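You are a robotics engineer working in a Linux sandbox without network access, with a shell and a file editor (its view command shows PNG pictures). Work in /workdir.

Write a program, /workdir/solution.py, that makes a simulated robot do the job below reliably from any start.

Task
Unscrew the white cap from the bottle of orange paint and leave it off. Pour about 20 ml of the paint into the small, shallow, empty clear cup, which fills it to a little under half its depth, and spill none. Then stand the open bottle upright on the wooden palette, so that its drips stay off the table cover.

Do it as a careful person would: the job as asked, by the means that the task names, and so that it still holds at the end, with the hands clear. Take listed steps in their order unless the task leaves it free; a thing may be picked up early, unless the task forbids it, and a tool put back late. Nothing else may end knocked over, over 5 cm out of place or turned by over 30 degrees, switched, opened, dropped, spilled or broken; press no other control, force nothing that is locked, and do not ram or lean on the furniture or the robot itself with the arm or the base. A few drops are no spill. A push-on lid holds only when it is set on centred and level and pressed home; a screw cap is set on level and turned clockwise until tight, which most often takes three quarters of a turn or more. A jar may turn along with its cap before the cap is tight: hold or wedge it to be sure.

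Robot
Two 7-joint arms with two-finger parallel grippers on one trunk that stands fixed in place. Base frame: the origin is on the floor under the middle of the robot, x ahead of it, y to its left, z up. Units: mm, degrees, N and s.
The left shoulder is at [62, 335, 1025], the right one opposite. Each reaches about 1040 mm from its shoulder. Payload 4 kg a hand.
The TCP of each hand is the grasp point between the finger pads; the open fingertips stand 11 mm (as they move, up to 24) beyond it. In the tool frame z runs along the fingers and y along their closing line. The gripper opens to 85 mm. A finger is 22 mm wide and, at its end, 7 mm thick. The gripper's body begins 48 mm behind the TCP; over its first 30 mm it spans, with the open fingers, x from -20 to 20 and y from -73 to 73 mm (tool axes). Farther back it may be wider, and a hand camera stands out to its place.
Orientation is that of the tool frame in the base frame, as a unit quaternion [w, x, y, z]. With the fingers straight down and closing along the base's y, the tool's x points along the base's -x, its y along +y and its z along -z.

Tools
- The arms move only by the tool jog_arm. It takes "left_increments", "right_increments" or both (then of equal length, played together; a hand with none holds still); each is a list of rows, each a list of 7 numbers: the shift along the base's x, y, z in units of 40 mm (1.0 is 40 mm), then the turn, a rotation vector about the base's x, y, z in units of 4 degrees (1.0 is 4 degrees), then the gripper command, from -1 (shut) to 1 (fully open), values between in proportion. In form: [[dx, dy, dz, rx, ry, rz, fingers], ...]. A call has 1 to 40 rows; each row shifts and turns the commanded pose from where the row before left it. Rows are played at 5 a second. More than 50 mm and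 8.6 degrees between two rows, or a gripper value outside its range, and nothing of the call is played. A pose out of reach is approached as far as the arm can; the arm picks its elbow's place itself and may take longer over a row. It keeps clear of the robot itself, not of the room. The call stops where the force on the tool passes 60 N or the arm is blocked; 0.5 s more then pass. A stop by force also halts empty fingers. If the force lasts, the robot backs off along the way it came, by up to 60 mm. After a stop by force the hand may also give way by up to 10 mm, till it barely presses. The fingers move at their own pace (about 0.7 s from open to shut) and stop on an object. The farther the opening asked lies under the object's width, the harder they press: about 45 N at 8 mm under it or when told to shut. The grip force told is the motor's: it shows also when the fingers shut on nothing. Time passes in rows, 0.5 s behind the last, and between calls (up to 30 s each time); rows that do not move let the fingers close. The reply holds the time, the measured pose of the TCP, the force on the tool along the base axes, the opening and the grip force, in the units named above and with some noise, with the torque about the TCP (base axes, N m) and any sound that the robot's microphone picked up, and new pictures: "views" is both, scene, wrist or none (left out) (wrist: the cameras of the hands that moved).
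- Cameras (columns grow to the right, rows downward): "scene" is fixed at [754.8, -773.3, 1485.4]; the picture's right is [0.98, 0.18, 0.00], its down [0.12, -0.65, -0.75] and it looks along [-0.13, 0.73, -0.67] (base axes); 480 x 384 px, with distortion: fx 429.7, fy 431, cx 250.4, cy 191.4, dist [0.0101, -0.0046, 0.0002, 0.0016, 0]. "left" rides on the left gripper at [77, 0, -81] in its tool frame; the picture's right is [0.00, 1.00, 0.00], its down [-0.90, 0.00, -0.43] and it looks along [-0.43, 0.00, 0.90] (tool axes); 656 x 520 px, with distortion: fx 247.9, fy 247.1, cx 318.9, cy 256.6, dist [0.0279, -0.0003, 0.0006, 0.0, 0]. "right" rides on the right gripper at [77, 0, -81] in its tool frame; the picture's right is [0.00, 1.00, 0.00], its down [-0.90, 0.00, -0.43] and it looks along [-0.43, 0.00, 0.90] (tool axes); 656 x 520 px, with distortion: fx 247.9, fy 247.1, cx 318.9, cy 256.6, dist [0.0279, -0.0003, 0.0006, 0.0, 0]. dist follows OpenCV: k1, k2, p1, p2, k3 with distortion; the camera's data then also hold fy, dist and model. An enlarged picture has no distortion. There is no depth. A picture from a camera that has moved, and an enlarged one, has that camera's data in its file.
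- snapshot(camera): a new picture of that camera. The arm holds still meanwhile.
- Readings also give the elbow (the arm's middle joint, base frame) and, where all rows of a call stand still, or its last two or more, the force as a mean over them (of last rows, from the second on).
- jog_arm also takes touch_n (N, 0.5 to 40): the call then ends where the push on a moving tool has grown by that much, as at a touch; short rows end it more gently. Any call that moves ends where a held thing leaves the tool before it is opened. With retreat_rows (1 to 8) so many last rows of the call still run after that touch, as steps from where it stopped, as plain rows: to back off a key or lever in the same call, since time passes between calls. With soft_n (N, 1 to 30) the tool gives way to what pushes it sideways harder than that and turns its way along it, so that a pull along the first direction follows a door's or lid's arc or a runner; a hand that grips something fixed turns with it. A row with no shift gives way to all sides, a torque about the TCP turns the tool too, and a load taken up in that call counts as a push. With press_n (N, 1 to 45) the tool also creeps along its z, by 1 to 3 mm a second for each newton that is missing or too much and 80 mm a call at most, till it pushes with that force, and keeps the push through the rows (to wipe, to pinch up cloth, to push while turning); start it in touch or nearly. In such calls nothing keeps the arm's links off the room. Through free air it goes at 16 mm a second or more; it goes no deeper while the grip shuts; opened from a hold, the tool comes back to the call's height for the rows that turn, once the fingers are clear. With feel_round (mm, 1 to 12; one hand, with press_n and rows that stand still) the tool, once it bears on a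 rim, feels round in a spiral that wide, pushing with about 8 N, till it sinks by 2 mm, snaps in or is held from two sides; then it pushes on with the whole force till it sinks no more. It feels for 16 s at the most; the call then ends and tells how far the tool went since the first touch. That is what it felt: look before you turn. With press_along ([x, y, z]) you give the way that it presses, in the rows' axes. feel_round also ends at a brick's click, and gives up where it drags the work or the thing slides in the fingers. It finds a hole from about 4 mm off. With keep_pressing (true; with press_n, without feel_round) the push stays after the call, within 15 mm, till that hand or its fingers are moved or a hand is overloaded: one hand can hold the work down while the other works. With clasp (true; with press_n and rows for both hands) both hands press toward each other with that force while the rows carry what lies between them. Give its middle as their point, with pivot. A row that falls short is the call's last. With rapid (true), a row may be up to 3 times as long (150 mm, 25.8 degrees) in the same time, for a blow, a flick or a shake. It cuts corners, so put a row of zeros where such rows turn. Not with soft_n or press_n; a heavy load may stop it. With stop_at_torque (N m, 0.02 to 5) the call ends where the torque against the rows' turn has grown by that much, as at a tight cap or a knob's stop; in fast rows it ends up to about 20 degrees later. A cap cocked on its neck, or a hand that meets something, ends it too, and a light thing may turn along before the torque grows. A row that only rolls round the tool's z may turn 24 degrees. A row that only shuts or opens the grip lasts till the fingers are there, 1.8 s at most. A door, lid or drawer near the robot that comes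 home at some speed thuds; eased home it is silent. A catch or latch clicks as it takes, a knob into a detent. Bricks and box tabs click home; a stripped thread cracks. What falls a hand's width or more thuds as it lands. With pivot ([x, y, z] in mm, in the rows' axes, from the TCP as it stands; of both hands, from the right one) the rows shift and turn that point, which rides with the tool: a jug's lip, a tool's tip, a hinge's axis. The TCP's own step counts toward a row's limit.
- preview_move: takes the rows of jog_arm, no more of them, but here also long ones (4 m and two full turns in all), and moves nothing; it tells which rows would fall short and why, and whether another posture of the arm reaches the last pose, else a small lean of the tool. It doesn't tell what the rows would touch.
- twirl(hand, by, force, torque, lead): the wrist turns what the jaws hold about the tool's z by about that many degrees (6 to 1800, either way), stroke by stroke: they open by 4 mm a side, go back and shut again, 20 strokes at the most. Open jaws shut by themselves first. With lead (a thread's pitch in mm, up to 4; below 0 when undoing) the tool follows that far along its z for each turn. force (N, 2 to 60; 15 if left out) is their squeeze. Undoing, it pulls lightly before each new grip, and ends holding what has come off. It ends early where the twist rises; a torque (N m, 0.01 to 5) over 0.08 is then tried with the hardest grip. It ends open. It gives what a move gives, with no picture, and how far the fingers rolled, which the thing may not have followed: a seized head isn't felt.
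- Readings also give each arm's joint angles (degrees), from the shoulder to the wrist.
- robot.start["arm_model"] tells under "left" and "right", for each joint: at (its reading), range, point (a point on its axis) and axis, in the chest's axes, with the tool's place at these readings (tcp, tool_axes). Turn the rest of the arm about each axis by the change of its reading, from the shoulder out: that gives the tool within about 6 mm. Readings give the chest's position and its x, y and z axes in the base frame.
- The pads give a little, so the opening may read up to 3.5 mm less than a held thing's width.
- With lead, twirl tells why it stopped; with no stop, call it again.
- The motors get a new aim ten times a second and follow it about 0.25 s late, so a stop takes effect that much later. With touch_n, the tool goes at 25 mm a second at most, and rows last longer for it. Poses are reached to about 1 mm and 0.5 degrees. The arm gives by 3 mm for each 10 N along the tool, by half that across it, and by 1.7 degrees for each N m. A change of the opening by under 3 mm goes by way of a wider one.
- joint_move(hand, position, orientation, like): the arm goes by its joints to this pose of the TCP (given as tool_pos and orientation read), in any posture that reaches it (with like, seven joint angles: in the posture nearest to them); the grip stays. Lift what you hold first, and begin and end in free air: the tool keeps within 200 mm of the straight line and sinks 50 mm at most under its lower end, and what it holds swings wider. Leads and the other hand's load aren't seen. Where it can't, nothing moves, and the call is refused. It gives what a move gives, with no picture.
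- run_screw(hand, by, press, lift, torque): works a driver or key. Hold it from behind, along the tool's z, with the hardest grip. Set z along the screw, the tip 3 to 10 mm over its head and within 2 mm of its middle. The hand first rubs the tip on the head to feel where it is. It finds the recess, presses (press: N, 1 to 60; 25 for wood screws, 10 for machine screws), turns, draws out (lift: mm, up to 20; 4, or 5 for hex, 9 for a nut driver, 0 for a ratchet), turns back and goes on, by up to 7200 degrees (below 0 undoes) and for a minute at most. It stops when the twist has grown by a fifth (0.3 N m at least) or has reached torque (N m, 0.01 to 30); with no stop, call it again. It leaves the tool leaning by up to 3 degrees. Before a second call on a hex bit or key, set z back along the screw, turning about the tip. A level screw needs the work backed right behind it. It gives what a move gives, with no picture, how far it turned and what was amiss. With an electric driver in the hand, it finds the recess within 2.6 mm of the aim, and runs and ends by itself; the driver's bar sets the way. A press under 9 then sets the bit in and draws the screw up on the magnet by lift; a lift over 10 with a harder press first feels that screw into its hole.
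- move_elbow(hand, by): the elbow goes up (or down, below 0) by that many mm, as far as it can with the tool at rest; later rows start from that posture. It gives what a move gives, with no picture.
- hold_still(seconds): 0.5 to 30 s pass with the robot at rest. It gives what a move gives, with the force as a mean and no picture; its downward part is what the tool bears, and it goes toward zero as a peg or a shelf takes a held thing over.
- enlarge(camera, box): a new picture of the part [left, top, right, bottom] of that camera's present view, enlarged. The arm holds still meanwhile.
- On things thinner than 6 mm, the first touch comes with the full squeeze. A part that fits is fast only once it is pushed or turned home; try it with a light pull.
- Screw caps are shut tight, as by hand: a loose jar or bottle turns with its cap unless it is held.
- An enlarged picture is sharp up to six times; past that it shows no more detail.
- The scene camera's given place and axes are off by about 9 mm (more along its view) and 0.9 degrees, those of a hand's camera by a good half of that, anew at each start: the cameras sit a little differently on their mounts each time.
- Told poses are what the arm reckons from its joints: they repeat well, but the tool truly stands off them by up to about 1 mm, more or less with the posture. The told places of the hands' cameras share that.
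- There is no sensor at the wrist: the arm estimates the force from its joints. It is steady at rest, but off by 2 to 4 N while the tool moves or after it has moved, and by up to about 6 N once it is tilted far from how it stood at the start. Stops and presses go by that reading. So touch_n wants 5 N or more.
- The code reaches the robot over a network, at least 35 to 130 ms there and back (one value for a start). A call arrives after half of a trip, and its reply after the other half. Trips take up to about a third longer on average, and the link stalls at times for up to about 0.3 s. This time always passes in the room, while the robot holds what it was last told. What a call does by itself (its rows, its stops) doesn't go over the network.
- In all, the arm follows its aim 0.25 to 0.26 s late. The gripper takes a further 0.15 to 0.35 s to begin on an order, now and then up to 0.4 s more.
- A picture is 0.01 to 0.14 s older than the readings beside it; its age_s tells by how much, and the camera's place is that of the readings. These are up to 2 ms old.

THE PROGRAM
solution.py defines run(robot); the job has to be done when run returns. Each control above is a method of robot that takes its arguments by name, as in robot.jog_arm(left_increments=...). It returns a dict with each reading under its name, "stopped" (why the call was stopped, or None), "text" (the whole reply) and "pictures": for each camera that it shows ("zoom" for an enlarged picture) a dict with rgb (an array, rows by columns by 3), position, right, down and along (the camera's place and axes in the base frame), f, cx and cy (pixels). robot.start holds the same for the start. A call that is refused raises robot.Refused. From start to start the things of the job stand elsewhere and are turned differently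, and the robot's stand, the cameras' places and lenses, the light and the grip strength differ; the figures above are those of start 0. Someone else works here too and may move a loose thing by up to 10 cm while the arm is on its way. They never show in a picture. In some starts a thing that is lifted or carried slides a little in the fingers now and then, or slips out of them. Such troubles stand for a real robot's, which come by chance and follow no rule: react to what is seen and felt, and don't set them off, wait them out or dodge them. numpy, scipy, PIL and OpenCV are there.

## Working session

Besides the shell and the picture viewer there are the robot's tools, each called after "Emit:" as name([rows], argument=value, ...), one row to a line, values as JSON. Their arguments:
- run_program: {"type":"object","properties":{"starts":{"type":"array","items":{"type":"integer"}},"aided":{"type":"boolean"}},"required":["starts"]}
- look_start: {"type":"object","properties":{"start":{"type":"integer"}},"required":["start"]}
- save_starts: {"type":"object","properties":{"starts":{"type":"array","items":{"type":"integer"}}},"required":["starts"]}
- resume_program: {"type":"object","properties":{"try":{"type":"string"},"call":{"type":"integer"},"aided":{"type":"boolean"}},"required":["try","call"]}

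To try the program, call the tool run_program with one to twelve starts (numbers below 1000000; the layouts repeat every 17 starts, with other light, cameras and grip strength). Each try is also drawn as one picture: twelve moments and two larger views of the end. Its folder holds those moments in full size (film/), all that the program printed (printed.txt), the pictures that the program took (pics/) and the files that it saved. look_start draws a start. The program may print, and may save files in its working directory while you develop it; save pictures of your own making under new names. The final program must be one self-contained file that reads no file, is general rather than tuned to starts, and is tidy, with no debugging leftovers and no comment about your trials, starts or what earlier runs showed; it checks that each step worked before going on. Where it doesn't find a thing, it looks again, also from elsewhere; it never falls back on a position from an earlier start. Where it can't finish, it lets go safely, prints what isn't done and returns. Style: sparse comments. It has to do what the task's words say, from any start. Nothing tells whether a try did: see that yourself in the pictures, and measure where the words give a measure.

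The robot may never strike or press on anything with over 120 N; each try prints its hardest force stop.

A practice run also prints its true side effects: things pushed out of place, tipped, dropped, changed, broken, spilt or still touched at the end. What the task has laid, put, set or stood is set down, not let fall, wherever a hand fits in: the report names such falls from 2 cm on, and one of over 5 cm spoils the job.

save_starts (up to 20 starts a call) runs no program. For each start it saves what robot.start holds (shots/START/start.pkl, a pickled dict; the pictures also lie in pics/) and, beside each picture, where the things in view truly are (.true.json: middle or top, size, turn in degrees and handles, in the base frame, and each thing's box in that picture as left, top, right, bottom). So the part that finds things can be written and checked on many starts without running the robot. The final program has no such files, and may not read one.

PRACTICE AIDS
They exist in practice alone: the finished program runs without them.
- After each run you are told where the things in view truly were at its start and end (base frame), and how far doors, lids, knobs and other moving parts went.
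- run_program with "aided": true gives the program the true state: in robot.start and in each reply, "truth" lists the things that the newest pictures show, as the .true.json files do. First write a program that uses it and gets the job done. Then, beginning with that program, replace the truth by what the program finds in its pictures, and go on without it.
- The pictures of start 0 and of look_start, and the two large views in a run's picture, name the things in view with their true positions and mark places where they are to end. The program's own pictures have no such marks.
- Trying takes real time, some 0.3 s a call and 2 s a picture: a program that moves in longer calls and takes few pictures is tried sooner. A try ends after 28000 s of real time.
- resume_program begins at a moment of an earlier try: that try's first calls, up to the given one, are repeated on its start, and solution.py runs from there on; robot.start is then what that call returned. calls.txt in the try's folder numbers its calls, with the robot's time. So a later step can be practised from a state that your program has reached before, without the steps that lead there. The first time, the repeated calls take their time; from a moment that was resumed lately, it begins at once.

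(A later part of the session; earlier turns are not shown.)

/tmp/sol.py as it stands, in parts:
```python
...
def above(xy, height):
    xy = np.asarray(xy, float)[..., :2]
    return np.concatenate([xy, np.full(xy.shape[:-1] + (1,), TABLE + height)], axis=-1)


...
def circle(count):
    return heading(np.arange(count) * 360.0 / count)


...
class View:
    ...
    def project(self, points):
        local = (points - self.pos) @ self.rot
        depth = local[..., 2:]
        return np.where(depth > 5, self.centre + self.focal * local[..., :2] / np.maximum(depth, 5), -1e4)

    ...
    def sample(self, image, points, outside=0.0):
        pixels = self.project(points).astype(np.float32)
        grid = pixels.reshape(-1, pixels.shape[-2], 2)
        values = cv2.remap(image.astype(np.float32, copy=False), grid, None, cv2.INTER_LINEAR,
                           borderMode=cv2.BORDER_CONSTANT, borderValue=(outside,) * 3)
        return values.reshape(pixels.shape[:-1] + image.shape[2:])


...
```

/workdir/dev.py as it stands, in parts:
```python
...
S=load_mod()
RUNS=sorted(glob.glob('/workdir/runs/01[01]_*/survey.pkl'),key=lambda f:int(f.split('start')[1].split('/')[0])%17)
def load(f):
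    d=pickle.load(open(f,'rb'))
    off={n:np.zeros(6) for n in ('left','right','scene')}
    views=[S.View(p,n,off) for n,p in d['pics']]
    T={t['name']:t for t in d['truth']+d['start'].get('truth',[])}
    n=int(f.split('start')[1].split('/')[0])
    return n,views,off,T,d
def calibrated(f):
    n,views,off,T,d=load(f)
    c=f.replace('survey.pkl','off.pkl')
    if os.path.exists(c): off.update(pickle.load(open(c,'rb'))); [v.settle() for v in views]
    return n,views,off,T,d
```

```bash
cd /workdir && cat src/c_view.py src/d_calib.py src/z_survey_dev.py dev.py t3.py mont.py
```

```text
# ---------------------------------------------------------------- pictures

class View:
    """An undistorted picture with the pose of its camera."""

    def __init__(self, picture, camera, offsets):
        self.camera, self.offsets = camera, offsets
        self.told_pos = np.array(picture["position"], float)
        self.told_rot = np.column_stack([picture["right"], picture["down"], picture["along"]])
        self.focal = np.array([picture["f"], picture.get("fy", picture["f"])])
        self.centre = np.array([picture["cx"], picture["cy"]])
        self.rgb = np.ascontiguousarray(picture["rgb"], np.uint8)
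        if "dist" in picture:
            lens = np.array([[self.focal[0], 0, self.centre[0]], [0, self.focal[1], self.centre[1]], [0, 0, 1]])
            self.rgb = cv2.undistort(self.rgb, lens, np.array(picture["dist"], float))
        self.settle()

    def settle(self):
        offset = self.offsets[self.camera]
        self.pos = self.told_pos + self.told_rot @ offset[:3]
        self.rot = self.told_rot @ turn(offset[3:])

    def project(self, points):
        local = (points - self.pos) @ self.rot
        depth = local[..., 2:]
        return np.where(depth > 5, self.centre + self.focal * local[..., :2] / np.maximum(depth, 5), -1e4)

    def rays(self, pixels):
        flat = (np.asarray(pixels, float) - self.centre) / self.focal
        return np.concatenate([flat, np.ones(flat.shape[:-1] + (1,))], axis=-1) @ self.rot.T

    def on_level(self, pixels, height):
        rays = self.rays(pixels)
        return self.pos + rays * ((TABLE + height - self.pos[2]) / np.minimum(rays[..., 2:], -1e-3))

    def sample(self, image, points, outside=0.0):
        pixels = self.project(points).astype(np.float32)
        grid = pixels.reshape(-1, pixels.shape[-2], 2)
        values = cv2.remap(image.astype(np.float32, copy=False), grid, None, cv2.INTER_LINEAR,
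                           borderMode=cv2.BORDER_CONSTANT, borderValue=(outside,) * 3)
        return values.reshape(pixels.shape[:-1] + image.shape[2:])


def calibrate(views, offsets):
    """Finds how each camera sits on its mount from features that several pictures share."""
    sift, matcher = cv2.SIFT_create(1500, contrastThreshold=0.015), cv2.BFMatcher()
    features = []
    for view in views:
        keys, marks = sift.detectAndCompute(cv2.cvtColor(view.rgb, cv2.COLOR_RGB2GRAY), None)
        features.append((np.array([k.pt for k in keys]), marks))
    pairs = []
    for (a, (pa, da)), (b, (pb, db)) in itertools.combinations(zip(views, features), 2):
        if da is None or db is None or length(a.pos - b.pos) < 60:
            continue
        found = [m[0] for m in matcher.knnMatch(da, db, k=2) if len(m) == 2 and m[0].distance < 0.8 * m[1].distance]
        if len(found) > 3:
            pairs.append((a, b, pa[[m.queryIdx for m in found]], pb[[m.trainIdx for m in found]]))

    def meet(a, b, pa, pb):
        ra, rb = unit(a.rays(pa)), unit(b.rays(pb))
        normal, base = np.cross(ra, rb), b.pos - a.pos
        spread = np.maximum(length(normal), 1e-6)
        ta = (np.cross(base, rb) * normal).sum(-1) / spread ** 2
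        tb = (np.cross(base, ra) * normal).sum(-1) / spread ** 2
        miss = normal @ base / spread / np.hypot(ta / a.focal[0], tb / b.focal[0])
        return miss, (np.minimum(ta, tb) > 130) & (np.maximum(ta, tb) < 2500) & (spread > 0.1)

    names = list(offsets)
    spread = np.array([[6, 6, 6, 0.6, 0.6, 0.6] if n == "scene" else [3, 3, 3, 0.35, 0.35, 0.35] for n in names])

    def apply(x):
        offsets.update(zip(names, x.reshape(-1, 6) * spread))
        for view in views:
            view.settle()

    def error(x, kept, scale):
        apply(x)
        miss = np.concatenate([meet(*pair)[0] for pair in kept] + [np.zeros(1)])
        return np.r_[np.sign(miss) * np.sqrt(np.log1p((miss / scale) ** 2)), x]

    x = np.zeros(spread.size)
    for gate, scale in ((9.0, 2.0), (3.0, 0.8), (1.5, 0.6)):
        kept = []
        for a, b, pa, pb in pairs:
            miss, sound = meet(a, b, pa, pb)
            good = sound & (np.abs(miss) < gate)
            kept.append((a, b, pa[good], pb[good]))
        x = optimize.least_squares(error, x, args=(kept, scale), max_nfev=12).x
        apply(x)
    return kept


import pickle
def run(robot):
    rig = Rig(robot)
    pics = [(n, robot.start["pictures"][n]) for n in ("scene", "left", "right")]
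    scene = View(robot.start["pictures"]["scene"], "scene", rig.offsets)
    focus = scene.on_level(scene.centre, 40)
    middle = (rig.left.pos[1] + rig.right.pos[1]) / 2
    print(focus, middle)
    truth = {}
    for arm, side in ((rig.left, 1), (rig.right, -1)):
        for i, (x, y, z, az, pitch) in enumerate(((520, 90, 1130, 25, 64), (450, 170, 1010, -15, 40), (500, 330, 1090, -45, 54))):
            if arm is rig.right and i == 0: y = 60
            pos = np.array([x, middle + side * y, z], float)
            rot = tool_frame(bearing(focus - arm.shoulder) + side * (az + 15), pitch)
            if i == 0:
                arm.unwind(rot)
            for _ in range(30):
                if arm.slack(pos, rot[:, 2]) > 10: break
                wrist = pos - arm.hand * rot[:, 2] - arm.shoulder
                pos = pos + unit(wrist * [1, 1, 0]) * (10 if length(wrist) < 500 else -10)
            s = arm.move(pos, rot)
            print(arm.side, pos.round(), arm.pos, s, arm.reading("joint angles"), arm.reading("elbow"))
            r = robot.snapshot(camera=arm.side)
            pics.append((arm.side, r["pictures"][arm.side]))
            for t in r["truth"]: truth[(t["name"], tuple(t["centre"]))] = t
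    r = robot.snapshot(camera="scene")
    pics.append(("scene", r["pictures"]["scene"]))
    pickle.dump(dict(pics=pics, truth=list(truth.values()), start={k: v for k, v in robot.start.items() if k != "pictures"}), open("survey.pkl", "wb"))
import pickle,glob,sys,time,types,os
import numpy as np, cv2
def load_mod(parts=None):
    src=''.join(open(f).read() for f in sorted(glob.glob('/workdir/src/[a-y]_*.py')))
    m=types.ModuleType('sol'); exec(compile(src,'sol','exec'),m.__dict__); open('/tmp/sol.py','w').write(src); return m
S=load_mod()
RUNS=sorted(glob.glob('/workdir/runs/01[01]_*/survey.pkl'),key=lambda f:int(f.split('start')[1].split('/')[0])%17)
def load(f):
    d=pickle.load(open(f,'rb'))
    off={n:np.zeros(6) for n in ('left','right','scene')}
    views=[S.View(p,n,off) for n,p in d['pics']]
    T={t['name']:t for t in d['truth']+d['start'].get('truth',[])}
    n=int(f.split('start')[1].split('/')[0])
    return n,views,off,T,d
def calibrated(f):
    n,views,off,T,d=load(f)
    c=f.replace('survey.pkl','off.pkl')
    if os.path.exists(c): off.update(pickle.load(open(c,'rb'))); [v.settle() for v in views]
    return n,views,off,T,d
from dev import *
np.set_printoptions(precision=1,suppress=True,linewidth=200)
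def ringfit(v,c):
    g=v.rgb.astype('f4').min(2)
    xs=np.arange(-14,14.1,0.5); X,Y=np.meshgrid(xs,xs)
    P=S.above(np.stack([X+c[0],Y+c[1]],-1),28)
    ring=S.circle(48)
    s=lambda r: v.sample(g,P[:,:,None]+r*ring,np.nan)
    a=s(27); sc=np.clip(np.minimum(a-s(23),a-s(31)),-10,12).mean(-1)
    if np.isnan(sc).any(): return None
    i=np.unravel_index(sc.argmax(),sc.shape)
    return (X[i],Y[i]) if sc[i]>3 else None
E0=[];E1=[]
for f in RUNS:
    n,views,off,T,d=load(f)
    if 'portion cup' not in T: c=None
    else: c=T['portion cup']['centre']
    e0=[ringfit(v,c) for v in views] if c else []
    t=time.time(); kept=S.calibrate(views[:-1],off); views[-1].settle(); t=time.time()-t
    pickle.dump(off,open(f.replace('survey.pkl','off.pkl'),'wb'))
    e1=[ringfit(v,c) for v in views] if c else []
    cnt={}
    for a,b,pa,pb in kept: k=''.join(sorted(a.camera[0]+b.camera[0])); cnt[k]=cnt.get(k,0)+len(pa)
    print(n,f'{t:.1f}s',cnt,off['left'],off['right'],off['scene'])
    fm=lambda e:' '.join(f'{v.camera[0]}({x[0]:.1f},{x[1]:.1f})' for v,x in zip(views,e) if x)
    print('    before',fm(e0)); print('    after ',fm(e1))
    E0+=[x for v,x in zip(views,e0) if x and v.camera!='scene'];E1+=[x for v,x in zip(views,e1) if x and v.camera!='scene']
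print(np.sqrt((np.array(E0)**2).mean(0)),np.sqrt((np.array(E1)**2).mean(0)))
import cv2,numpy as np,sys,glob,os
def mont(files,out='m.png',cols=3,h=400):
    ims=[]
    for f in files:
        m=cv2.imread(f); s=h/m.shape[0]
        m=cv2.resize(m,(int(round(h*1.26)),h),interpolation=cv2.INTER_AREA if s<1 else cv2.INTER_CUBIC)
        cv2.putText(m,'/'.join(f.split('/')[-3::2])[:-4],(4,16),0,0.5,(0,255,0),1); ims.append(m)
    while len(ims)%cols: ims.append(np.zeros_like(ims[0]))
    cv2.imwrite(out,np.vstack([np.hstack(ims[i:i+cols]) for i in range(0,len(ims),cols)]))
if __name__=='__main__':
    cols=int(sys.argv[1]); mont(sys.argv[2:],cols=cols,h=min(520,int(1500/cols/1.26)))
```

```bash
cd /workdir && python3 -c "
from dev import *
n,views,off,T,d=calibrated(RUNS[0])
print(n); 
for k,t in T.items(): print(t)
print(d['start'].keys())
ims=[]
for v in views:
    im=v.rgb[...,::-1].copy()
    c=T['portion cup']['centre']
    for r,h in ((28,29),(20,0)):
        p=v.project(S.above(np.array(c[:2]),h)+r*S.circle(24))
        for q in p: cv2.circle(im,tuple(np.round(q).astype(int)),0,(0,0,255),-1)
    ims.append(cv2.resize(im,(656,520)))
ims=ims[:9]
cv2.imwrite('m.png',np.vstack([np.hstack(ims[i:i+3]) for i in range(0,9,3)]))
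"
```

```text
17
{'name': 'paint bottle', 'centre': [880.0, -79.0, 829.0], 'size': [63.0, 63.0, 138.0], 'yaw': -34.0, 'tilt': 0, 'foot_top_z': [760.0, 898.0]}
{'name': 'portion cup', 'centre': [791.0, -3.0, 775.0], 'size': [58.0, 55.0, 29.0], 'yaw': -156.0, 'tilt': 0, 'foot_top_z': [760.0, 789.0]}
{'name': 'paint palette', 'centre': [754.0, -315.0, 762.0], 'size': [300.0, 215.0, 4.0], 'yaw': -47.0, 'tilt': 0, 'foot_top_z': [760.0, 764.0]}
{'name': 'white wine glass', 'centre': [592.0, 178.0, 835.0], 'size': [68.0, 68.0, 150.0], 'yaw': 135.0, 'tilt': 0, 'foot_top_z': [760.0, 910.0]}
{'name': 'round brush', 'centre': [466.0, 291.0, 828.0], 'size': [160.0, 7.0, 6.0], 'yaw': -45.0, 'tilt': 51, 'foot_top_z': [763.0, 892.0]}
{'name': 'cup lid', 'centre': [723.0, 149.0, 784.0], 'size': [58.0, 58.0, 2.0], 'yaw': 22.0, 'tilt': 0, 'foot_top_z': [783.0, 785.0]}
{'name': 'small rinse cup', 'centre': [489.0, 268.0, 790.0], 'size': [68.0, 68.0, 61.0], 'yaw': 135.0, 'tilt': 0, 'foot_top_z': [760.0, 821.0]}
{'name': 'small cup of black paint', 'centre': [723.0, 149.0, 771.0], 'size': [51.0, 48.0, 23.0], 'yaw': 22.0, 'tilt': 0, 'foot_top_z': [760.0, 783.0]}
{'name': 'bottle cap', 'centre': [880.0, -79.0, 892.0], 'size': [49.0, 49.0, 18.0], 'yaw': -34.0, 'tilt': 0, 'foot_top_z': [883.0, 901.0]}
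{'name': 'cup of black paint', 'centre': [682.0, 203.0, 774.0], 'size': [57.0, 54.0, 27.0], 'yaw': 58.0, 'tilt': 0, 'foot_top_z': [760.0, 787.0]}
{'name': 'sunset painting', 'centre': [937.0, 145.0, 1030.0], 'size': [406.0, 446.0, 16.0], 'yaw': -44.0, 'tilt': 75, 'foot_top_z': [813.0, 1248.0]}
{'name': 'cup of lime paint', 'centre': [634.0, 412.0, 775.0], 'size': [58.0, 55.0, 29.0], 'yaw': -81.0, 'tilt': 0, 'foot_top_z': [760.0, 789.0]}
dict_keys(['stopped', 'text', 'time', 'left_tool_pos', 'left_orientation', 'left_force', 'left_torque', 'left_opening', 'left_grasp_force', 'left_joint angles', 'left_elbow', 'right_tool_pos', 'right_orientation', 'right_force', 'right_torque', 'right_opening', 'right_grasp_force', 'right_joint angles', 'right_elbow', 'chest position', 'chest axes', 'truth', 'arm_model'])
```

View /workdir/m.png

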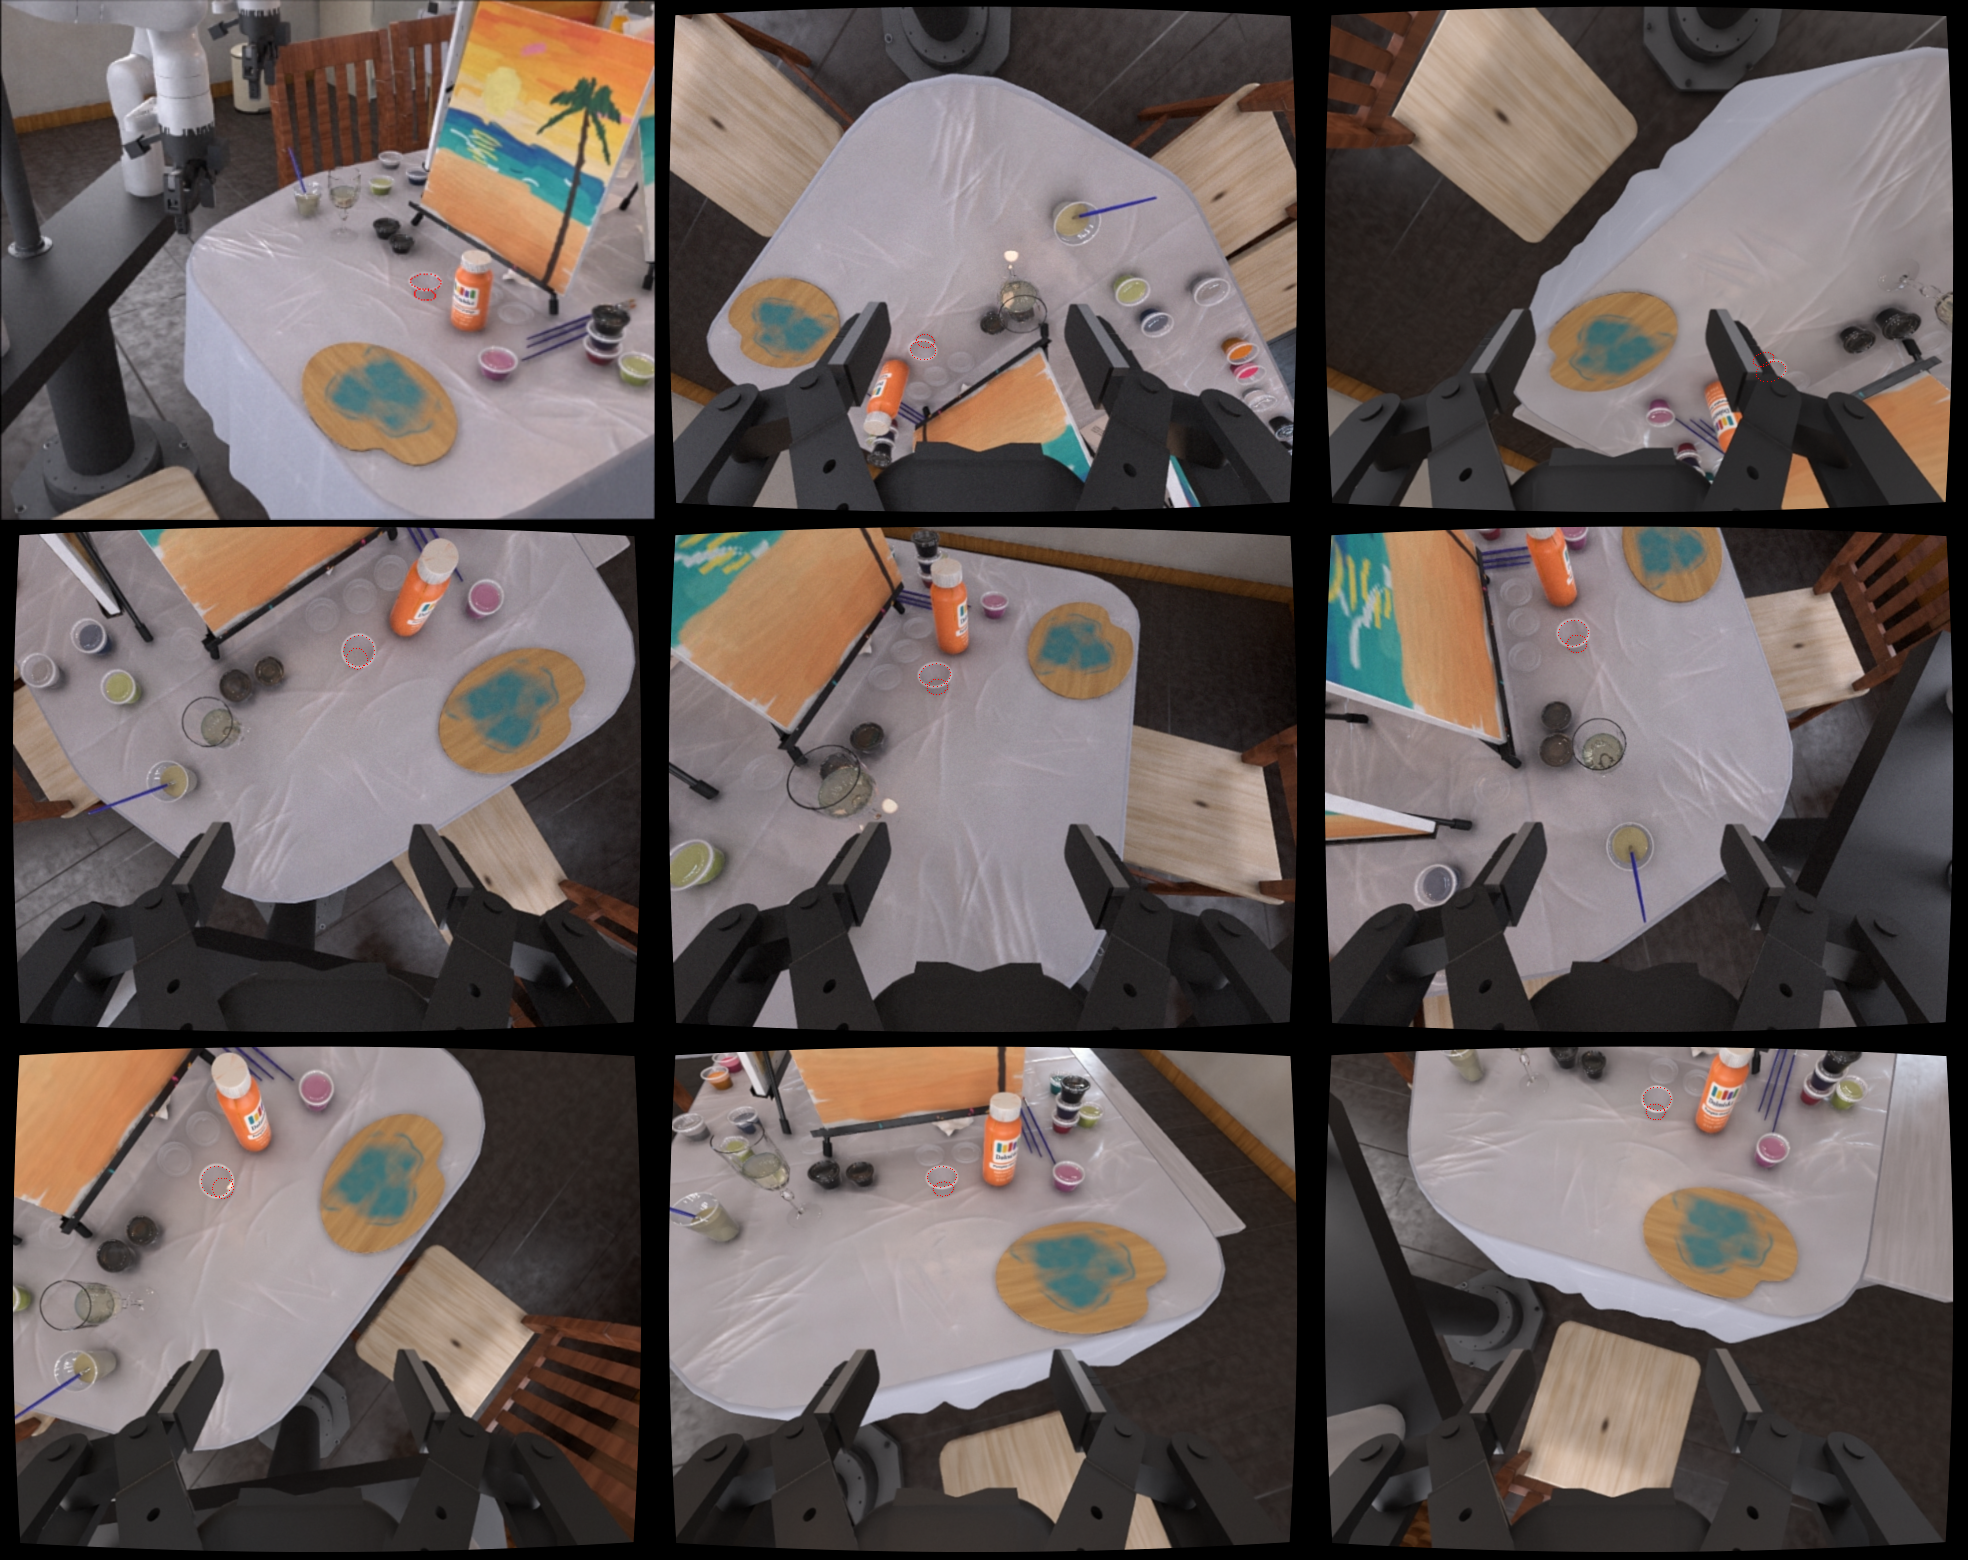

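```bash
cd /workdir && cat > t3b.py <<'E'
from dev import *
np.set_printoptions(precision=1,suppress=True,linewidth=200)
n,views,off,T,d=calibrated(RUNS[0])
c=T['portion cup']['centre']
for v in views[3:9]:
    g=v.rgb.astype('f4').min(2)
    print([round(float(v.sample(g,(S.above(c,28)+r*S.circle(48))[None],np.nan).mean()),1) for r in range(18,36)])
E
python3 t3b.py
```

```text
[132.1, 132.0, 132.0, 131.9, 131.8, 131.9, 132.2, 134.2, 139.2, 147.8, 158.8, 168.1, 171.1, 165.7, 155.8, 145.8, 139.8, 137.7]
[123.5, 122.8, 122.2, 121.7, 121.5, 121.9, 123.7, 127.6, 133.9, 142.1, 150.2, 155.4, 155.9, 151.2, 143.6, 136.6, 131.0, 127.0]
[131.0, 131.3, 131.6, 131.6, 131.6, 131.7, 132.5, 135.6, 141.2, 149.6, 158.7, 164.6, 164.5, 159.2, 150.3, 142.1, 135.7, 131.9]
[140.3, 140.2, 140.4, 141.0, 142.1, 143.1, 144.3, 146.3, 150.8, 159.1, 169.7, 178.1, 178.9, 170.8, 159.0, 148.5, 142.3, 140.2]
[143.2, 142.5, 141.7, 140.9, 140.2, 140.1, 141.1, 144.5, 150.7, 160.1, 169.9, 176.5, 178.0, 172.4, 162.2, 151.9, 143.8, 139.1]
[142.9, 142.5, 141.9, 141.1, 140.2, 139.6, 140.1, 142.9, 149.4, 159.1, 169.8, 178.4, 179.9, 174.5, 164.4, 153.1, 144.1, 139.3]
```

```bash
cd /workdir && cat > t3.py <<'E'
from dev import *
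np.set_printoptions(precision=1,suppress=True,linewidth=200)
def ringfit(v,c,h=29):
    g=v.rgb.astype('f4').min(2)
    xs=np.arange(-14,14.1,0.5); X,Y=np.meshgrid(xs,xs)
    P=S.above(np.stack([X+c[0],Y+c[1]],-1),h)
    ring=S.circle(48)
    s=lambda r: v.sample(g,P[:,:,None]+r*ring,np.nan)
    a=s(29.5); sc=np.clip(np.minimum(a-s(24.5),a-s(34.5)),-10,45).mean(-1)
    if np.isnan(sc).any(): return None
    i=np.unravel_index(sc.argmax(),sc.shape)
    return (X[i],Y[i]) if sc[i]>10 else None
E0=[];E1=[]
for f in RUNS:
    n,views,off,T,d=load(f)
    if 'portion cup' not in T: c=None
    else: c=T['portion cup']['centre']
    e0=[ringfit(v,c) for v in views] if c else []
    n,views,off,T,d=calibrated(f)
    e1=[ringfit(v,c) for v in views] if c else []
    print(n,off['left'],off['right'],off['scene'], T.get('portion cup',{}).get('size'))
    fm=lambda e:' '.join(f'{v.camera[0]}({x[0]:.1f},{x[1]:.1f})' for v,x in zip(views,e) if x)
    print('    before',fm(e0)); print('    after ',fm(e1))
    E0+=[x for v,x in zip(views,e0) if x and v.camera!='scene'];E1+=[x for v,x in zip(views,e1) if x and v.camera!='scene']
print(np.sqrt((np.array(E0)**2).mean(0)),np.sqrt((np.array(E1)**2).mean(0)))
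E
python3 t3.py
```

```text
17 [-1.  -0.3 -1.4 -0.3 -0.2 -0.5] [ 3.8 -3.2 -3.6 -0.2  0.5  0.1] [  3.6   1.2 -11.4   0.   -0.8  -0.7] [58.0, 55.0, 29.0]
    before s(12.5,3.0) l(-8.5,2.0) r(-3.0,-14.0) l(2.5,-3.5) l(1.5,-5.5) l(-2.0,-5.5) r(-1.5,8.5) r(-9.0,3.5) r(-11.5,-0.5) s(12.5,3.0)
    after  s(-2.0,2.5) l(-2.0,-0.5) r(-1.0,-1.5) l(0.0,1.0) l(0.5,-0.5) l(0.5,0.0) r(0.5,0.5) r(-1.0,-1.0) r(-1.0,-0.5) s(-2.0,2.5)
1 [-3.5 -1.6  1.9 -0.6 -0.3 -0.2] [-0.2 -4.8 -3.4  0.5 -0.3  0.7] [-5.1 -3.3 13.   0.5 -0.   0.2] [58.0, 55.0, 29.0]
    before l(-6.5,6.0) r(5.5,4.0) l(6.0,-3.5) l(2.0,-5.5) l(-1.0,-7.0) r(-11.5,-1.5) r(-11.5,-10.5) r(-9.5,-14.0)
    after  s(1.5,-0.5) l(-1.0,0.0) r(-0.5,-0.5) l(0.5,2.0) l(1.0,0.5) l(1.0,1.0) r(1.0,0.0) r(0.0,0.5) r(0.5,0.5) s(1.5,-0.5)
2 [-1.2  2.8  0.   0.2  0.  -0.1] [-5.5  0.2  5.9 -0.6 -0.1 -0. ] [-5.7 -0.  14.1  0.2 -0.3  0.2] [58.0, 55.0, 29.0]
    before s(9.5,6.5) l(-0.5,0.5) r(-6.0,7.5) l(2.5,-0.5) l(2.5,-2.0) l(0.5,-1.0) r(4.5,-4.5) r(6.5,2.5) r(10.0,11.5) s(9.5,6.5)
    after  s(-3.5,1.5) l(0.5,-0.5) r(-1.0,-1.5) l(1.0,0.5) l(1.5,0.0) l(1.0,0.5) r(1.0,0.0) r(1.0,-0.5) r(1.0,0.0) s(-3.5,1.5)
3 [5.6 3.4 3.1 0.1 0.2 0.5] [ 1.9  0.2  7.9  0.3 -0.5  0.4] [-2.   0.6  3.3  0.5 -0.   0.8] [58.0, 55.0, 29.0]
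    before l(-1.0,-8.5) r(-1.5,14.0) l(-0.5,10.5) l(4.5,7.0) l(6.5,3.5) r(-5.0,6.0) r(-4.5,3.5) r(-3.5,5.0)
    after  s(0.5,3.0) l(1.0,-1.5) r(-0.5,2.0) l(0.0,2.5) l(0.5,1.0) l(-1.0,1.5) r(0.0,3.5) r(-0.5,4.0) r(-0.5,5.0) s(0.5,3.0)
4 [ 0.2  0.2  9.3  0.2 -0.2  0.3] [-0.1  4.1  3.9  0.1 -0.4  0.2] [ -1.8   0.2 -12.4   0.9   0.4  -0.5] [58.0, 55.0, 29.0]
    before l(-2.0,-0.5) r(-6.0,5.5) l(-3.5,-0.5) l(-4.5,2.0) l(-3.0,-1.0) r(2.0,3.0) r(2.0,4.0)
    after  l(-1.0,0.0) r(-0.5,-0.5) l(0.5,1.0) l(0.5,1.5) l(0.0,1.0) r(-0.5,1.5) r(-1.0,2.0)
5 [-2.5  1.3 -2.6 -0.2 -0.4  0.4] [ 5.7 -6.5  4.5  0.5  0.1 -0.1] [ 5.9  0.6  6.2  0.2 -0.1 -0.3] [58.0, 55.0, 29.0]
    before s(0.0,-9.0) l(-6.0,10.5) r(14.0,-7.0) l(3.5,-5.5) l(-1.5,-6.0) l(-5.0,-3.5) r(-6.5,9.0) r(-13.5,2.5) r(-12.0,-3.0) s(0.0,-9.0)
    after  s(-1.5,-2.5) l(-2.0,-1.0) r(-2.0,-3.5) l(-0.5,-1.0) l(-1.0,-0.5) l(-1.5,-0.5) r(-1.0,-1.0) r(-1.0,0.0) r(-1.0,0.0) s(-1.5,-2.5)
6 [-1.  -0.   6.4  0.5 -0.2  0.6] [ 1.6  1.9  4.3  0.3  0.7 -0.4] [ 4.2 -7.9 -7.3  0.2  0.3 -0.2] [58.0, 55.0, 29.0]
    before l(5.0,2.0) r(1.0,-8.0) l(-4.0,-1.5) l(-6.0,0.5) l(-4.0,2.5) r(2.5,8.5) r(-4.0,9.0) r(-5.5,6.5)
    after  s(-2.0,1.0) l(-2.5,-0.5) r(-3.0,-1.5) l(-1.5,1.5) l(-1.5,0.5) l(-2.0,1.5) r(-1.0,-0.5) r(-2.0,0.5) r(-2.0,1.0) s(-2.0,1.0)
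24 [-0.5 10.3  3.6  0.4 -0.  -0.1] [ 1.7  2.6 11.5 -0.3 -0.  -0.6] [-7.6 -1.2  0.5  0.1 -0.1  1.1] [58.0, 55.0, 29.0]
    before s(9.0,4.5) l(-10.0,-1.0) r(-7.0,-5.0) l(6.0,-6.0) l(3.5,-11.0) r(4.5,-11.0) r(5.0,-2.0) r(7.0,4.0) s(9.0,4.5)
    after  s(-1.5,1.0) l(-1.5,-1.0) r(-2.5,0.0) l(-0.5,0.0) l(-0.5,1.0) r(-1.0,0.5) r(-0.5,1.5) r(-0.5,2.0) s(-1.5,1.0)
8 [2.8 4.9 2.6 0.3 0.2 0.4] [ 4.4  0.4 -1.  -0.2 -0.3  0.2] [ 8.5 -2.8 15.7 -0.8 -1.3 -0.8] [58.0, 55.0, 29.0]
    before l(-3.0,-3.0) l(2.5,8.0) l(6.0,4.0) l(7.5,1.0) r(1.5,4.5) r(-1.0,4.5) r(-4.0,6.0)
    after  s(0.5,-1.0) l(-2.0,1.5) l(-0.5,2.5) l(0.0,1.5) l(0.5,1.5) r(0.0,2.0) r(-1.0,1.0) r(-1.5,2.0) s(0.5,-1.0)
9 [ 3.5 -3.9 -7.8 -0.3  0.2 -0.3] [ 2.  -1.7 -4.  -0.   0.1 -0.2] [-1.2  6.4  9.4  0.6  0.4 -0.2] [58.0, 55.0, 29.0]
    before s(-4.0,-9.5) l(-0.5,-4.0) r(0.5,-6.0) l(-4.0,6.0) l(-1.0,5.5) l(2.0,6.0) r(-0.5,3.0) r(-2.5,1.0) r(-3.5,-1.0) s(-4.0,-9.5)
    after  s(1.5,-0.5) l(0.0,0.5) r(-1.5,-0.5) l(0.0,2.0) l(0.0,1.0) l(1.0,0.0) r(0.5,1.5) r(0.5,1.5) r(-0.5,2.0) s(1.0,0.0)
10 [ 6.4 -2.5  7.8 -0.3  0.2 -0.1] [-1.4 -0.9  1.1 -0.2 -0.3  0.3] [ 2.9 -4.1  8.9  0.1  0.9  0.4] [58.0, 55.0, 29.0]
    before l(3.5,-13.0) r(-2.5,6.5) l(3.0,8.5) l(6.5,6.0) l(8.5,-4.0) r(-3.0,-1.0) r(-0.5,-2.0) r(1.0,-1.5)
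    after  s(-1.0,2.5) l(1.5,-0.5) r(-0.5,1.0) l(1.0,1.5) l(0.0,1.5) l(0.5,0.5) r(0.5,2.0) r(1.0,2.5) r(0.5,3.0) s(-1.0,2.5)
11 [ 0.1 -1.7  0.6  0.4  0.2  0. ] [-2.6 -0.4  0.   0.3  0.1  0.2] [ 0.2  3.8 -1.1 -0.9 -0.7  0.7] [58.0, 55.0, 29.0]
    before l(6.0,-5.5) r(1.0,2.0) l(-5.0,3.0) l(-2.0,6.5) l(0.0,8.0) r(-3.0,2.0) r(-3.5,-0.5) r(-3.0,0.0)
    after  s(-0.5,3.5) l(-0.5,-0.5) r(-1.5,0.5) l(-0.5,0.0) l(0.0,0.0) l(-1.0,0.0) r(-0.5,1.0) r(-0.5,0.5) r(-0.5,2.5) s(-0.5,3.5)
12 [ 2.6 -3.8 -2.7  0.3 -0.4 -0.4] [-3.8 -4.3 -9.4  0.3 -0.1  0.4] [  1.7   2.8 -12.1  -0.2   0.8  -0.3] [58.0, 55.0, 29.0]
    before l(4.5,5.0) r(6.0,2.5) l(-6.5,4.0) l(-3.5,9.0) l(-2.5,12.0) r(-6.0,3.5) r(-2.5,-6.0) r(-3.0,-11.0)
    after  s(0.0,-1.0) l(0.0,0.5) r(-0.5,-1.0) l(1.0,1.5) l(1.5,0.5) l(1.0,0.5) r(1.0,1.0) r(1.0,0.0) r(1.0,0.0) s(-0.5,-0.5)
13 [ 1.2  3.4 -3.4 -0.1  0.2  0.2] [ 1.8 -3.6  0.6  0.3  0.1  0.1] [-9.3  4.5 -0.3  0.3  0.1  0.1] [58.0, 55.0, 29.0]
    before s(8.0,-4.5) l(-4.5,-1.5) r(6.0,-2.0) l(3.5,4.5) l(5.5,1.0) l(5.5,-1.0) r(-4.0,3.5) r(-6.5,-2.5) r(-6.5,-6.5) s(8.0,-4.5)
    after  s(0.5,-2.0) l(-0.5,-0.5) r(-0.5,-1.5) l(0.5,1.0) l(1.0,0.5) l(1.0,-0.5) r(1.0,-1.0) r(0.5,-1.0) r(0.0,-1.5) s(0.5,-2.0)
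14 [ 1.1 -0.6 -4.1  0.1  0.1  0.2] [-2.1 -3.2 -0.1 -0.4 -0.5  0.1] [-3.1  4.  -1.2  0.3 -0.4 -1.1] [58.0, 55.0, 29.0]
    before l(2.5,-1.0) r(-1.0,7.5) l(-0.5,2.5) l(1.5,2.0) l(2.0,3.5) r(0.0,-6.5) r(3.0,-4.5) r(5.5,-0.5)
    after  l(0.5,0.0) r(-0.5,-0.5) l(0.5,1.5) l(1.0,0.0) l(0.0,0.5) r(0.5,0.5) r(0.0,1.5) r(0.5,2.0)
32 [ 1.4  2.8  5.1  0.  -0.4 -0.3] [ 5.3  4.5  6.3 -0.4  0.2  0. ] [-6.8  0.8  4.7 -0.3  0.3  0.3] [58.0, 55.0, 29.0]
    before s(-11.0,14.0) r(-11.5,-8.5) l(6.0,-3.5) l(1.0,-7.0) r(14.0,7.5) r(13.0,14.0) s(-11.5,14.0)
    after  s(-5.0,2.5) r(-1.5,-1.5) l(0.0,0.5) l(-0.5,-0.5) r(-1.0,1.0) r(-0.5,2.0) r(-0.5,2.0) s(-5.0,2.5)
16 [-1.1 -3.   7.5 -0.1  0.  -0.1] [-1.5  3.  -3.9  0.8  0.2  0.1] [ 5.7  8.1 -3.3 -0.3  0.1 -0.5] [58.0, 55.0, 29.0]
    before l(2.5,-1.0) r(1.5,-3.0) l(-1.5,-3.0) l(-2.0,1.5) l(0.0,-2.0) r(-4.0,-1.5) r(-3.5,-5.0) r(-4.5,-10.5)
    after  l(-1.0,0.0) r(-1.5,-1.5) l(-0.5,-1.5) l(0.5,1.0) l(0.5,-1.0) r(0.0,-1.0) r(-0.5,0.0) r(-1.0,-0.5)
[5.4 5.9] [1.  1.3]
```

```bash
cd /workdir && cat > t4.py <<'E'
from dev import *
np.set_printoptions(precision=2,suppress=True,linewidth=200)
for f in RUNS:
    n,views,off,T,d=calibrated(f)
    out=[]
    for cam in ('left','right','scene'):
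        vs=[v for v in views if v.camera==cam]
        px=np.concatenate([v.rgb[::4,::4].reshape(-1,3) for v in vs]).astype('f4')
        hi=px.max(1); pale=px[(hi-px.min(1)<0.25*hi)&(hi>0.55*np.percentile(hi,90))]
        w=np.median(pale,0)
        b=T['paint bottle']['centre']; p=T['paint palette']['centre']
        col=lambda P:np.nanmedian(np.concatenate([v.sample(v.rgb,P[None],np.nan)[0] for v in vs]),0)
        cb=col(np.array([S.above(b,h) for h in (-8,-4,0,4,75,80)]))/w
        cp=col(S.above(p,4)+88*S.circle(30))/w
        ct=col(S.above(p,4)+25*S.circle(30))/w
        f2=lambda c:f'({np.log(c[0]/c[1]):.2f},{np.log(c[1]/c[2]):.2f},{c[0]:.2f})'
        out.append(f'{cam[0]} {w.astype(int)} b{f2(cb)} p{f2(cp)} t{f2(ct)}')
    print(n,' | '.join(out))
    P=T['sunset painting']; print('     painting',P['centre'],P['yaw'],'glass',T.get('white wine glass',{}).get('centre'),'bottle',b[:2],'cup',T['portion cup']['centre'][:2],'pal',p[:2])
E
python3 t4.py
```

```text
17 l [154 143 147] b(0.62,0.58,1.33) p(0.19,0.37,0.98) t(-0.47,0.01,0.46) | r [162 152 153] b(0.44,0.37,1.38) p(0.19,0.39,0.96) t(-0.42,0.04,0.49) | s [164 153 158] b(0.47,0.41,1.15) p(0.17,0.34,1.01) t(-0.41,0.02,0.52)
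     painting [937.0, 145.0, 1030.0] -44.0 glass [592.0, 178.0, 835.0] bottle [880.0, -79.0] cup [791.0, -3.0] pal [754.0, -315.0]
1 l [137 127 130] b(0.65,0.55,1.32) p(0.21,0.36,0.95) t(-0.43,0.02,0.47) | r [166 155 160] b(0.62,0.53,1.36) p(0.20,0.37,0.96) t(-0.42,0.03,0.47) | s [138 133 137] b(0.62,0.51,1.10) p(0.16,0.30,1.02) t(-0.45,-0.02,0.51)Traceback (most recent call last):
  File "/workdir/t4.py", line 19, in <module>
    P=T['sunset painting']; print('     painting',P['centre'],P['yaw'],'glass',T.get('white wine glass',{}).get('centre'),'bottle',b[:2],'cup',T['portion cup']['centre'][:2],'pal',p[:2])
      ~^^^^^^^^^^^^^^^^^^^
KeyError: 'sunset painting'
```

```bash
cd /workdir && sed -i "s/P=T\['sunset painting'\]/P=T.get('sunset painting',dict(centre=0,yaw=0))/" t4.py && python3 t4.py
```

```text
17 l [154 143 147] b(0.62,0.58,1.33) p(0.19,0.37,0.98) t(-0.47,0.01,0.46) | r [162 152 153] b(0.44,0.37,1.38) p(0.19,0.39,0.96) t(-0.42,0.04,0.49) | s [164 153 158] b(0.47,0.41,1.15) p(0.17,0.34,1.01) t(-0.41,0.02,0.52)
     painting [937.0, 145.0, 1030.0] -44.0 glass [592.0, 178.0, 835.0] bottle [880.0, -79.0] cup [791.0, -3.0] pal [754.0, -315.0]
1 l [137 127 130] b(0.65,0.55,1.32) p(0.21,0.36,0.95) t(-0.43,0.02,0.47) | r [166 155 160] b(0.62,0.53,1.36) p(0.20,0.37,0.96) t(-0.42,0.03,0.47) | s [138 133 137] b(0.62,0.51,1.10) p(0.16,0.30,1.02) t(-0.45,-0.02,0.51)
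     painting 0 0 glass [627.0, 213.0, 835.0] bottle [826.0, 27.0] cup [705.0, 95.0] pal [806.0, -255.0]
2 l [168 156 156] b(0.54,0.51,1.29) p(0.19,0.33,0.98) t(-0.47,0.02,0.48) | r [162 149 151] b(0.58,0.54,1.41) p(0.21,0.38,0.99) t(-0.44,0.04,0.48) | s [152 139 137] b(0.64,0.49,0.99) p(0.19,0.29,0.99) t(-0.45,-0.02,0.49)
     painting 0 0 glass [627.0, 213.0, 835.0] bottle [689.0, -62.0] cup [565.0, 138.0] pal [806.0, -255.0]
3 l [189 173 176] b(0.56,0.50,1.32) p(0.17,0.35,0.97) t(-0.45,0.01,0.48) | r [169 162 170] b(0.55,0.53,1.36) p(0.18,0.36,0.97) t(-0.43,0.04,0.49) | s [170 163 169] b(0.62,0.51,1.14) p(0.21,0.35,1.01) t(-0.26,0.05,0.59)
     painting 0 0 glass [627.0, 213.0, 835.0] bottle [655.0, -54.0] cup [567.0, 136.0] pal [774.0, -308.0]
4 l [164 151 153] b(0.59,0.46,1.31) p(0.20,0.36,0.97) t(-0.46,0.03,0.47) | r [158 149 153] b(0.42,0.35,1.37) p(0.19,0.37,0.95) t(-0.43,0.02,0.47) | s [150 134 133] b(0.65,0.48,1.01) p(0.21,0.34,1.00) t(-0.42,-0.00,0.49)
     painting 0 0 glass [627.0, 213.0, 835.0] bottle [588.0, 94.0] cup [467.0, 191.0] pal [806.0, -255.0]
5 l [175 164 167] b(0.59,0.51,1.28) p(0.18,0.35,0.95) t(-0.45,0.02,0.48) | r [180 170 176] b(0.55,0.52,1.33) p(0.18,0.36,0.98) t(-0.43,0.04,0.50) | s [173 159 157] b(0.55,0.34,0.93) p(0.17,0.32,0.99) t(-0.46,-0.02,0.49)
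     painting 0 0 glass [662.0, 178.0, 835.0] bottle [751.0, 0.0] cup [747.0, -115.0] pal [841.0, -290.0]
6 l [151 142 142] b(0.61,0.52,1.18) p(0.22,0.36,0.97) t(-0.17,0.01,0.62) | r [136 128 130] b(0.57,0.52,1.41) p(0.19,0.38,0.98) t(-0.45,0.03,0.47) | s [144 135 137] b(0.68,0.56,1.18) p(0.26,0.38,0.90) t(-0.33,0.06,0.46)
     painting [937.0, 145.0, 1030.0] -44.0 glass [592.0, 178.0, 835.0] bottle [654.0, -121.0] cup [634.0, 79.0] pal [771.0, -290.0]
24 l [148 144 148] b(0.57,0.55,1.31) p(0.18,0.33,0.95) t(-0.47,0.02,0.46) | r [145 139 142] b(0.44,0.45,1.21) p(0.16,0.35,0.94) t(-0.48,0.02,0.47) | s [136 128 128] b(0.67,0.41,0.91) p(0.19,0.27,1.00) t(-0.46,-0.03,0.49)
     painting [865.0, -560.0, 1030.0] -89.0 glass [644.0, -292.0, 835.0] bottle [480.0, -342.0] cup [666.0, -540.0] pal [440.0, -750.0]
8 l [174 164 169] b(0.60,0.52,1.31) p(0.19,0.36,0.98) t(-0.46,-0.00,0.47) | r [150 142 148] b(0.50,0.47,1.39) p(0.19,0.38,0.99) t(-0.44,0.02,0.48) | s [157 148 151] b(0.47,0.37,1.19) p(0.21,0.36,1.03) t(-0.46,0.02,0.49)
     painting 0 0 glass [627.0, 213.0, 835.0] bottle [835.0, -47.0] cup [698.0, 54.0] pal [756.0, -262.0]
9 l [161 161 169] b(0.45,0.39,1.25) p(0.16,0.32,0.91) t(-0.46,0.00,0.45) | r [156 151 157] b(0.45,0.37,1.33) p(0.19,0.35,0.96) t(-0.41,0.03,0.49) | s [159 150 155] b(0.61,0.54,1.18) p(0.21,0.38,1.02) t(-0.34,0.03,0.54)
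     painting 0 0 glass [662.0, 178.0, 835.0] bottle [933.0, -105.0] cup [647.0, -1.0] pal [841.0, -290.0]
10 l [164 154 162] b(0.38,0.34,1.22) p(0.16,0.33,1.06) t(-0.45,-0.00,0.54) | r [187 182 198] b(0.48,0.24,1.30) p(0.17,0.35,0.99) t(-0.51,0.02,0.48) | s [181 174 181] b(0.60,0.44,1.11) p(0.17,0.30,1.03) t(-0.44,-0.03,0.52)
     painting [815.0, -510.0, 1030.0] -89.0 glass [594.0, -242.0, 835.0] bottle [554.0, -512.0] cup [510.0, -234.0] pal [366.0, -702.0]
11 l [169 162 169] b(0.59,0.53,1.26) p(0.16,0.33,1.00) t(-0.52,0.01,0.46) | r [132 126 134] b(0.20,0.06,1.30) p(0.17,0.35,0.99) t(-0.49,0.03,0.48) | s [151 147 157] b(0.58,0.47,1.15) p(0.17,0.33,1.00) t(-0.42,-0.01,0.50)
     painting [865.0, -560.0, 1030.0] -89.0 glass [644.0, -293.0, 835.0] bottle [648.0, -546.0] cup [547.0, -419.0] pal [422.0, -689.0]
12 l [149 141 150] b(0.61,0.59,1.24) p(0.15,0.36,0.99) t(-0.45,0.05,0.52) | r [159 148 151] b(0.51,0.43,1.34) p(0.18,0.39,0.96) t(-0.42,0.02,0.48) | s [185 170 168] b(0.12,0.08,0.87) p(0.17,0.28,0.99) t(-0.44,-0.02,0.50)
     painting [865.0, -510.0, 1030.0] -89.0 glass [644.0, -242.0, 835.0] bottle [682.0, -449.0] cup [533.0, -378.0] pal [440.0, -700.0]
13 l [174 161 167] b(0.60,0.51,1.31) p(0.14,0.31,0.94) t(-0.48,0.02,0.47) | r [178 167 176] b(0.45,0.32,1.34) p(0.17,0.35,0.97) t(-0.46,0.02,0.47) | s [151 150 160] b(0.51,0.40,1.23) p(0.23,0.37,1.05) t(-0.35,0.04,0.54)
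     painting 0 0 glass [662.0, 178.0, 835.0] bottle [757.0, 2.0] cup [602.0, 43.0] pal [818.0, -332.0]
14 l [168 155 155] b(0.58,0.64,1.30) p(0.17,0.35,1.01) t(-0.46,0.01,0.50) | r [157 154 162] b(0.58,0.59,1.37) p(0.18,0.37,1.02) t(-0.38,0.03,0.54) | s [155 145 144] b(0.56,0.39,1.15) p(0.16,0.31,1.06) t(-0.45,-0.03,0.53)
     painting [901.0, 180.0, 1030.0] -44.0 glass [556.0, 213.0, 835.0] bottle [800.0, -54.0] cup [503.0, 40.0] pal [600.0, -189.0]
32 l [140 129 129] b(0.61,0.55,1.37) p(0.17,0.36,0.93) t(-0.46,0.02,0.46) | r [158 150 157] b(0.52,0.49,1.28) p(0.19,0.37,0.98) t(-0.47,0.03,0.46) | s [151 134 132] b(0.53,0.37,0.95) p(0.21,0.32,1.05) t(-0.41,0.01,0.52)
     painting 0 0 glass [698.0, 213.0, 835.0] bottle [718.0, 112.0] cup [849.0, 56.0] pal [819.0, -276.0]
16 l [166 161 167] b(0.41,0.00,1.22) p(0.18,0.33,0.97) t(-0.41,-0.00,0.50) | r [195 189 193] b(0.45,0.50,1.30) p(0.18,0.37,0.97) t(-0.41,0.03,0.50) | s [163 157 163] b(0.64,0.53,1.05) p(0.20,0.34,1.01) t(-0.42,-0.00,0.50)
     painting 0 0 glass [627.0, 213.0, 835.0] bottle [691.0, -71.0] cup [610.0, 69.0] pal [806.0, -255.0]
```

```bash
cd /workdir && cat > t5.py <<'E'
from dev import *
np.set_printoptions(precision=2,suppress=True,linewidth=200)
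ims=[]
for f in [RUNS[i] for i in (0,1,7,10,11,14)]:
    n,views,off,T,d=calibrated(f)
    xs=np.arange(-300,1200,4.);ys=np.arange(900,-1200,-4.)
    X,Y=np.meshgrid(xs,ys)
    row=[]
    for h in (0,):
        P=S.above(np.stack([X,Y],-1),h)
        st=np.array([v.sample(v.rgb,P,np.nan) for v in views])
        st[st.max(-1)<45]=np.nan
        m=np.nan_to_num(np.nanmedian(st,0)).astype('u1')[...,::-1].copy()
        for q in ((62,335),(62,-335),(0,0)): cv2.circle(m,(int((q[0]+300)/4),int((900-q[1])/4)),5,(0,0,255),-1)
        for k in range(-200,1200,200): cv2.line(m,(int((k+300)/4),0),(int((k+300)/4),999),(0,255,0),1) if k%400==0 else 0
        for k in range(-1200,900,400): cv2.line(m,(0,int((900-k)/4)),(999,int((900-k)/4)),(0,255,0),1)
        cv2.putText(m,str(n),(5,20),0,0.7,(0,255,255),2)
        ims.append(m)
cv2.imwrite('m.png',cv2.resize(np.vstack([np.hstack(ims[:3]),np.hstack(ims[3:])]),None,fx=1.4,fy=1.4))
E
python3 t5.py 2>&1 | grep -v Warn
```

```text
  m=np.nan_to_num(np.nanmedian(st,0)).astype('u1')[...,::-1].copy()
```

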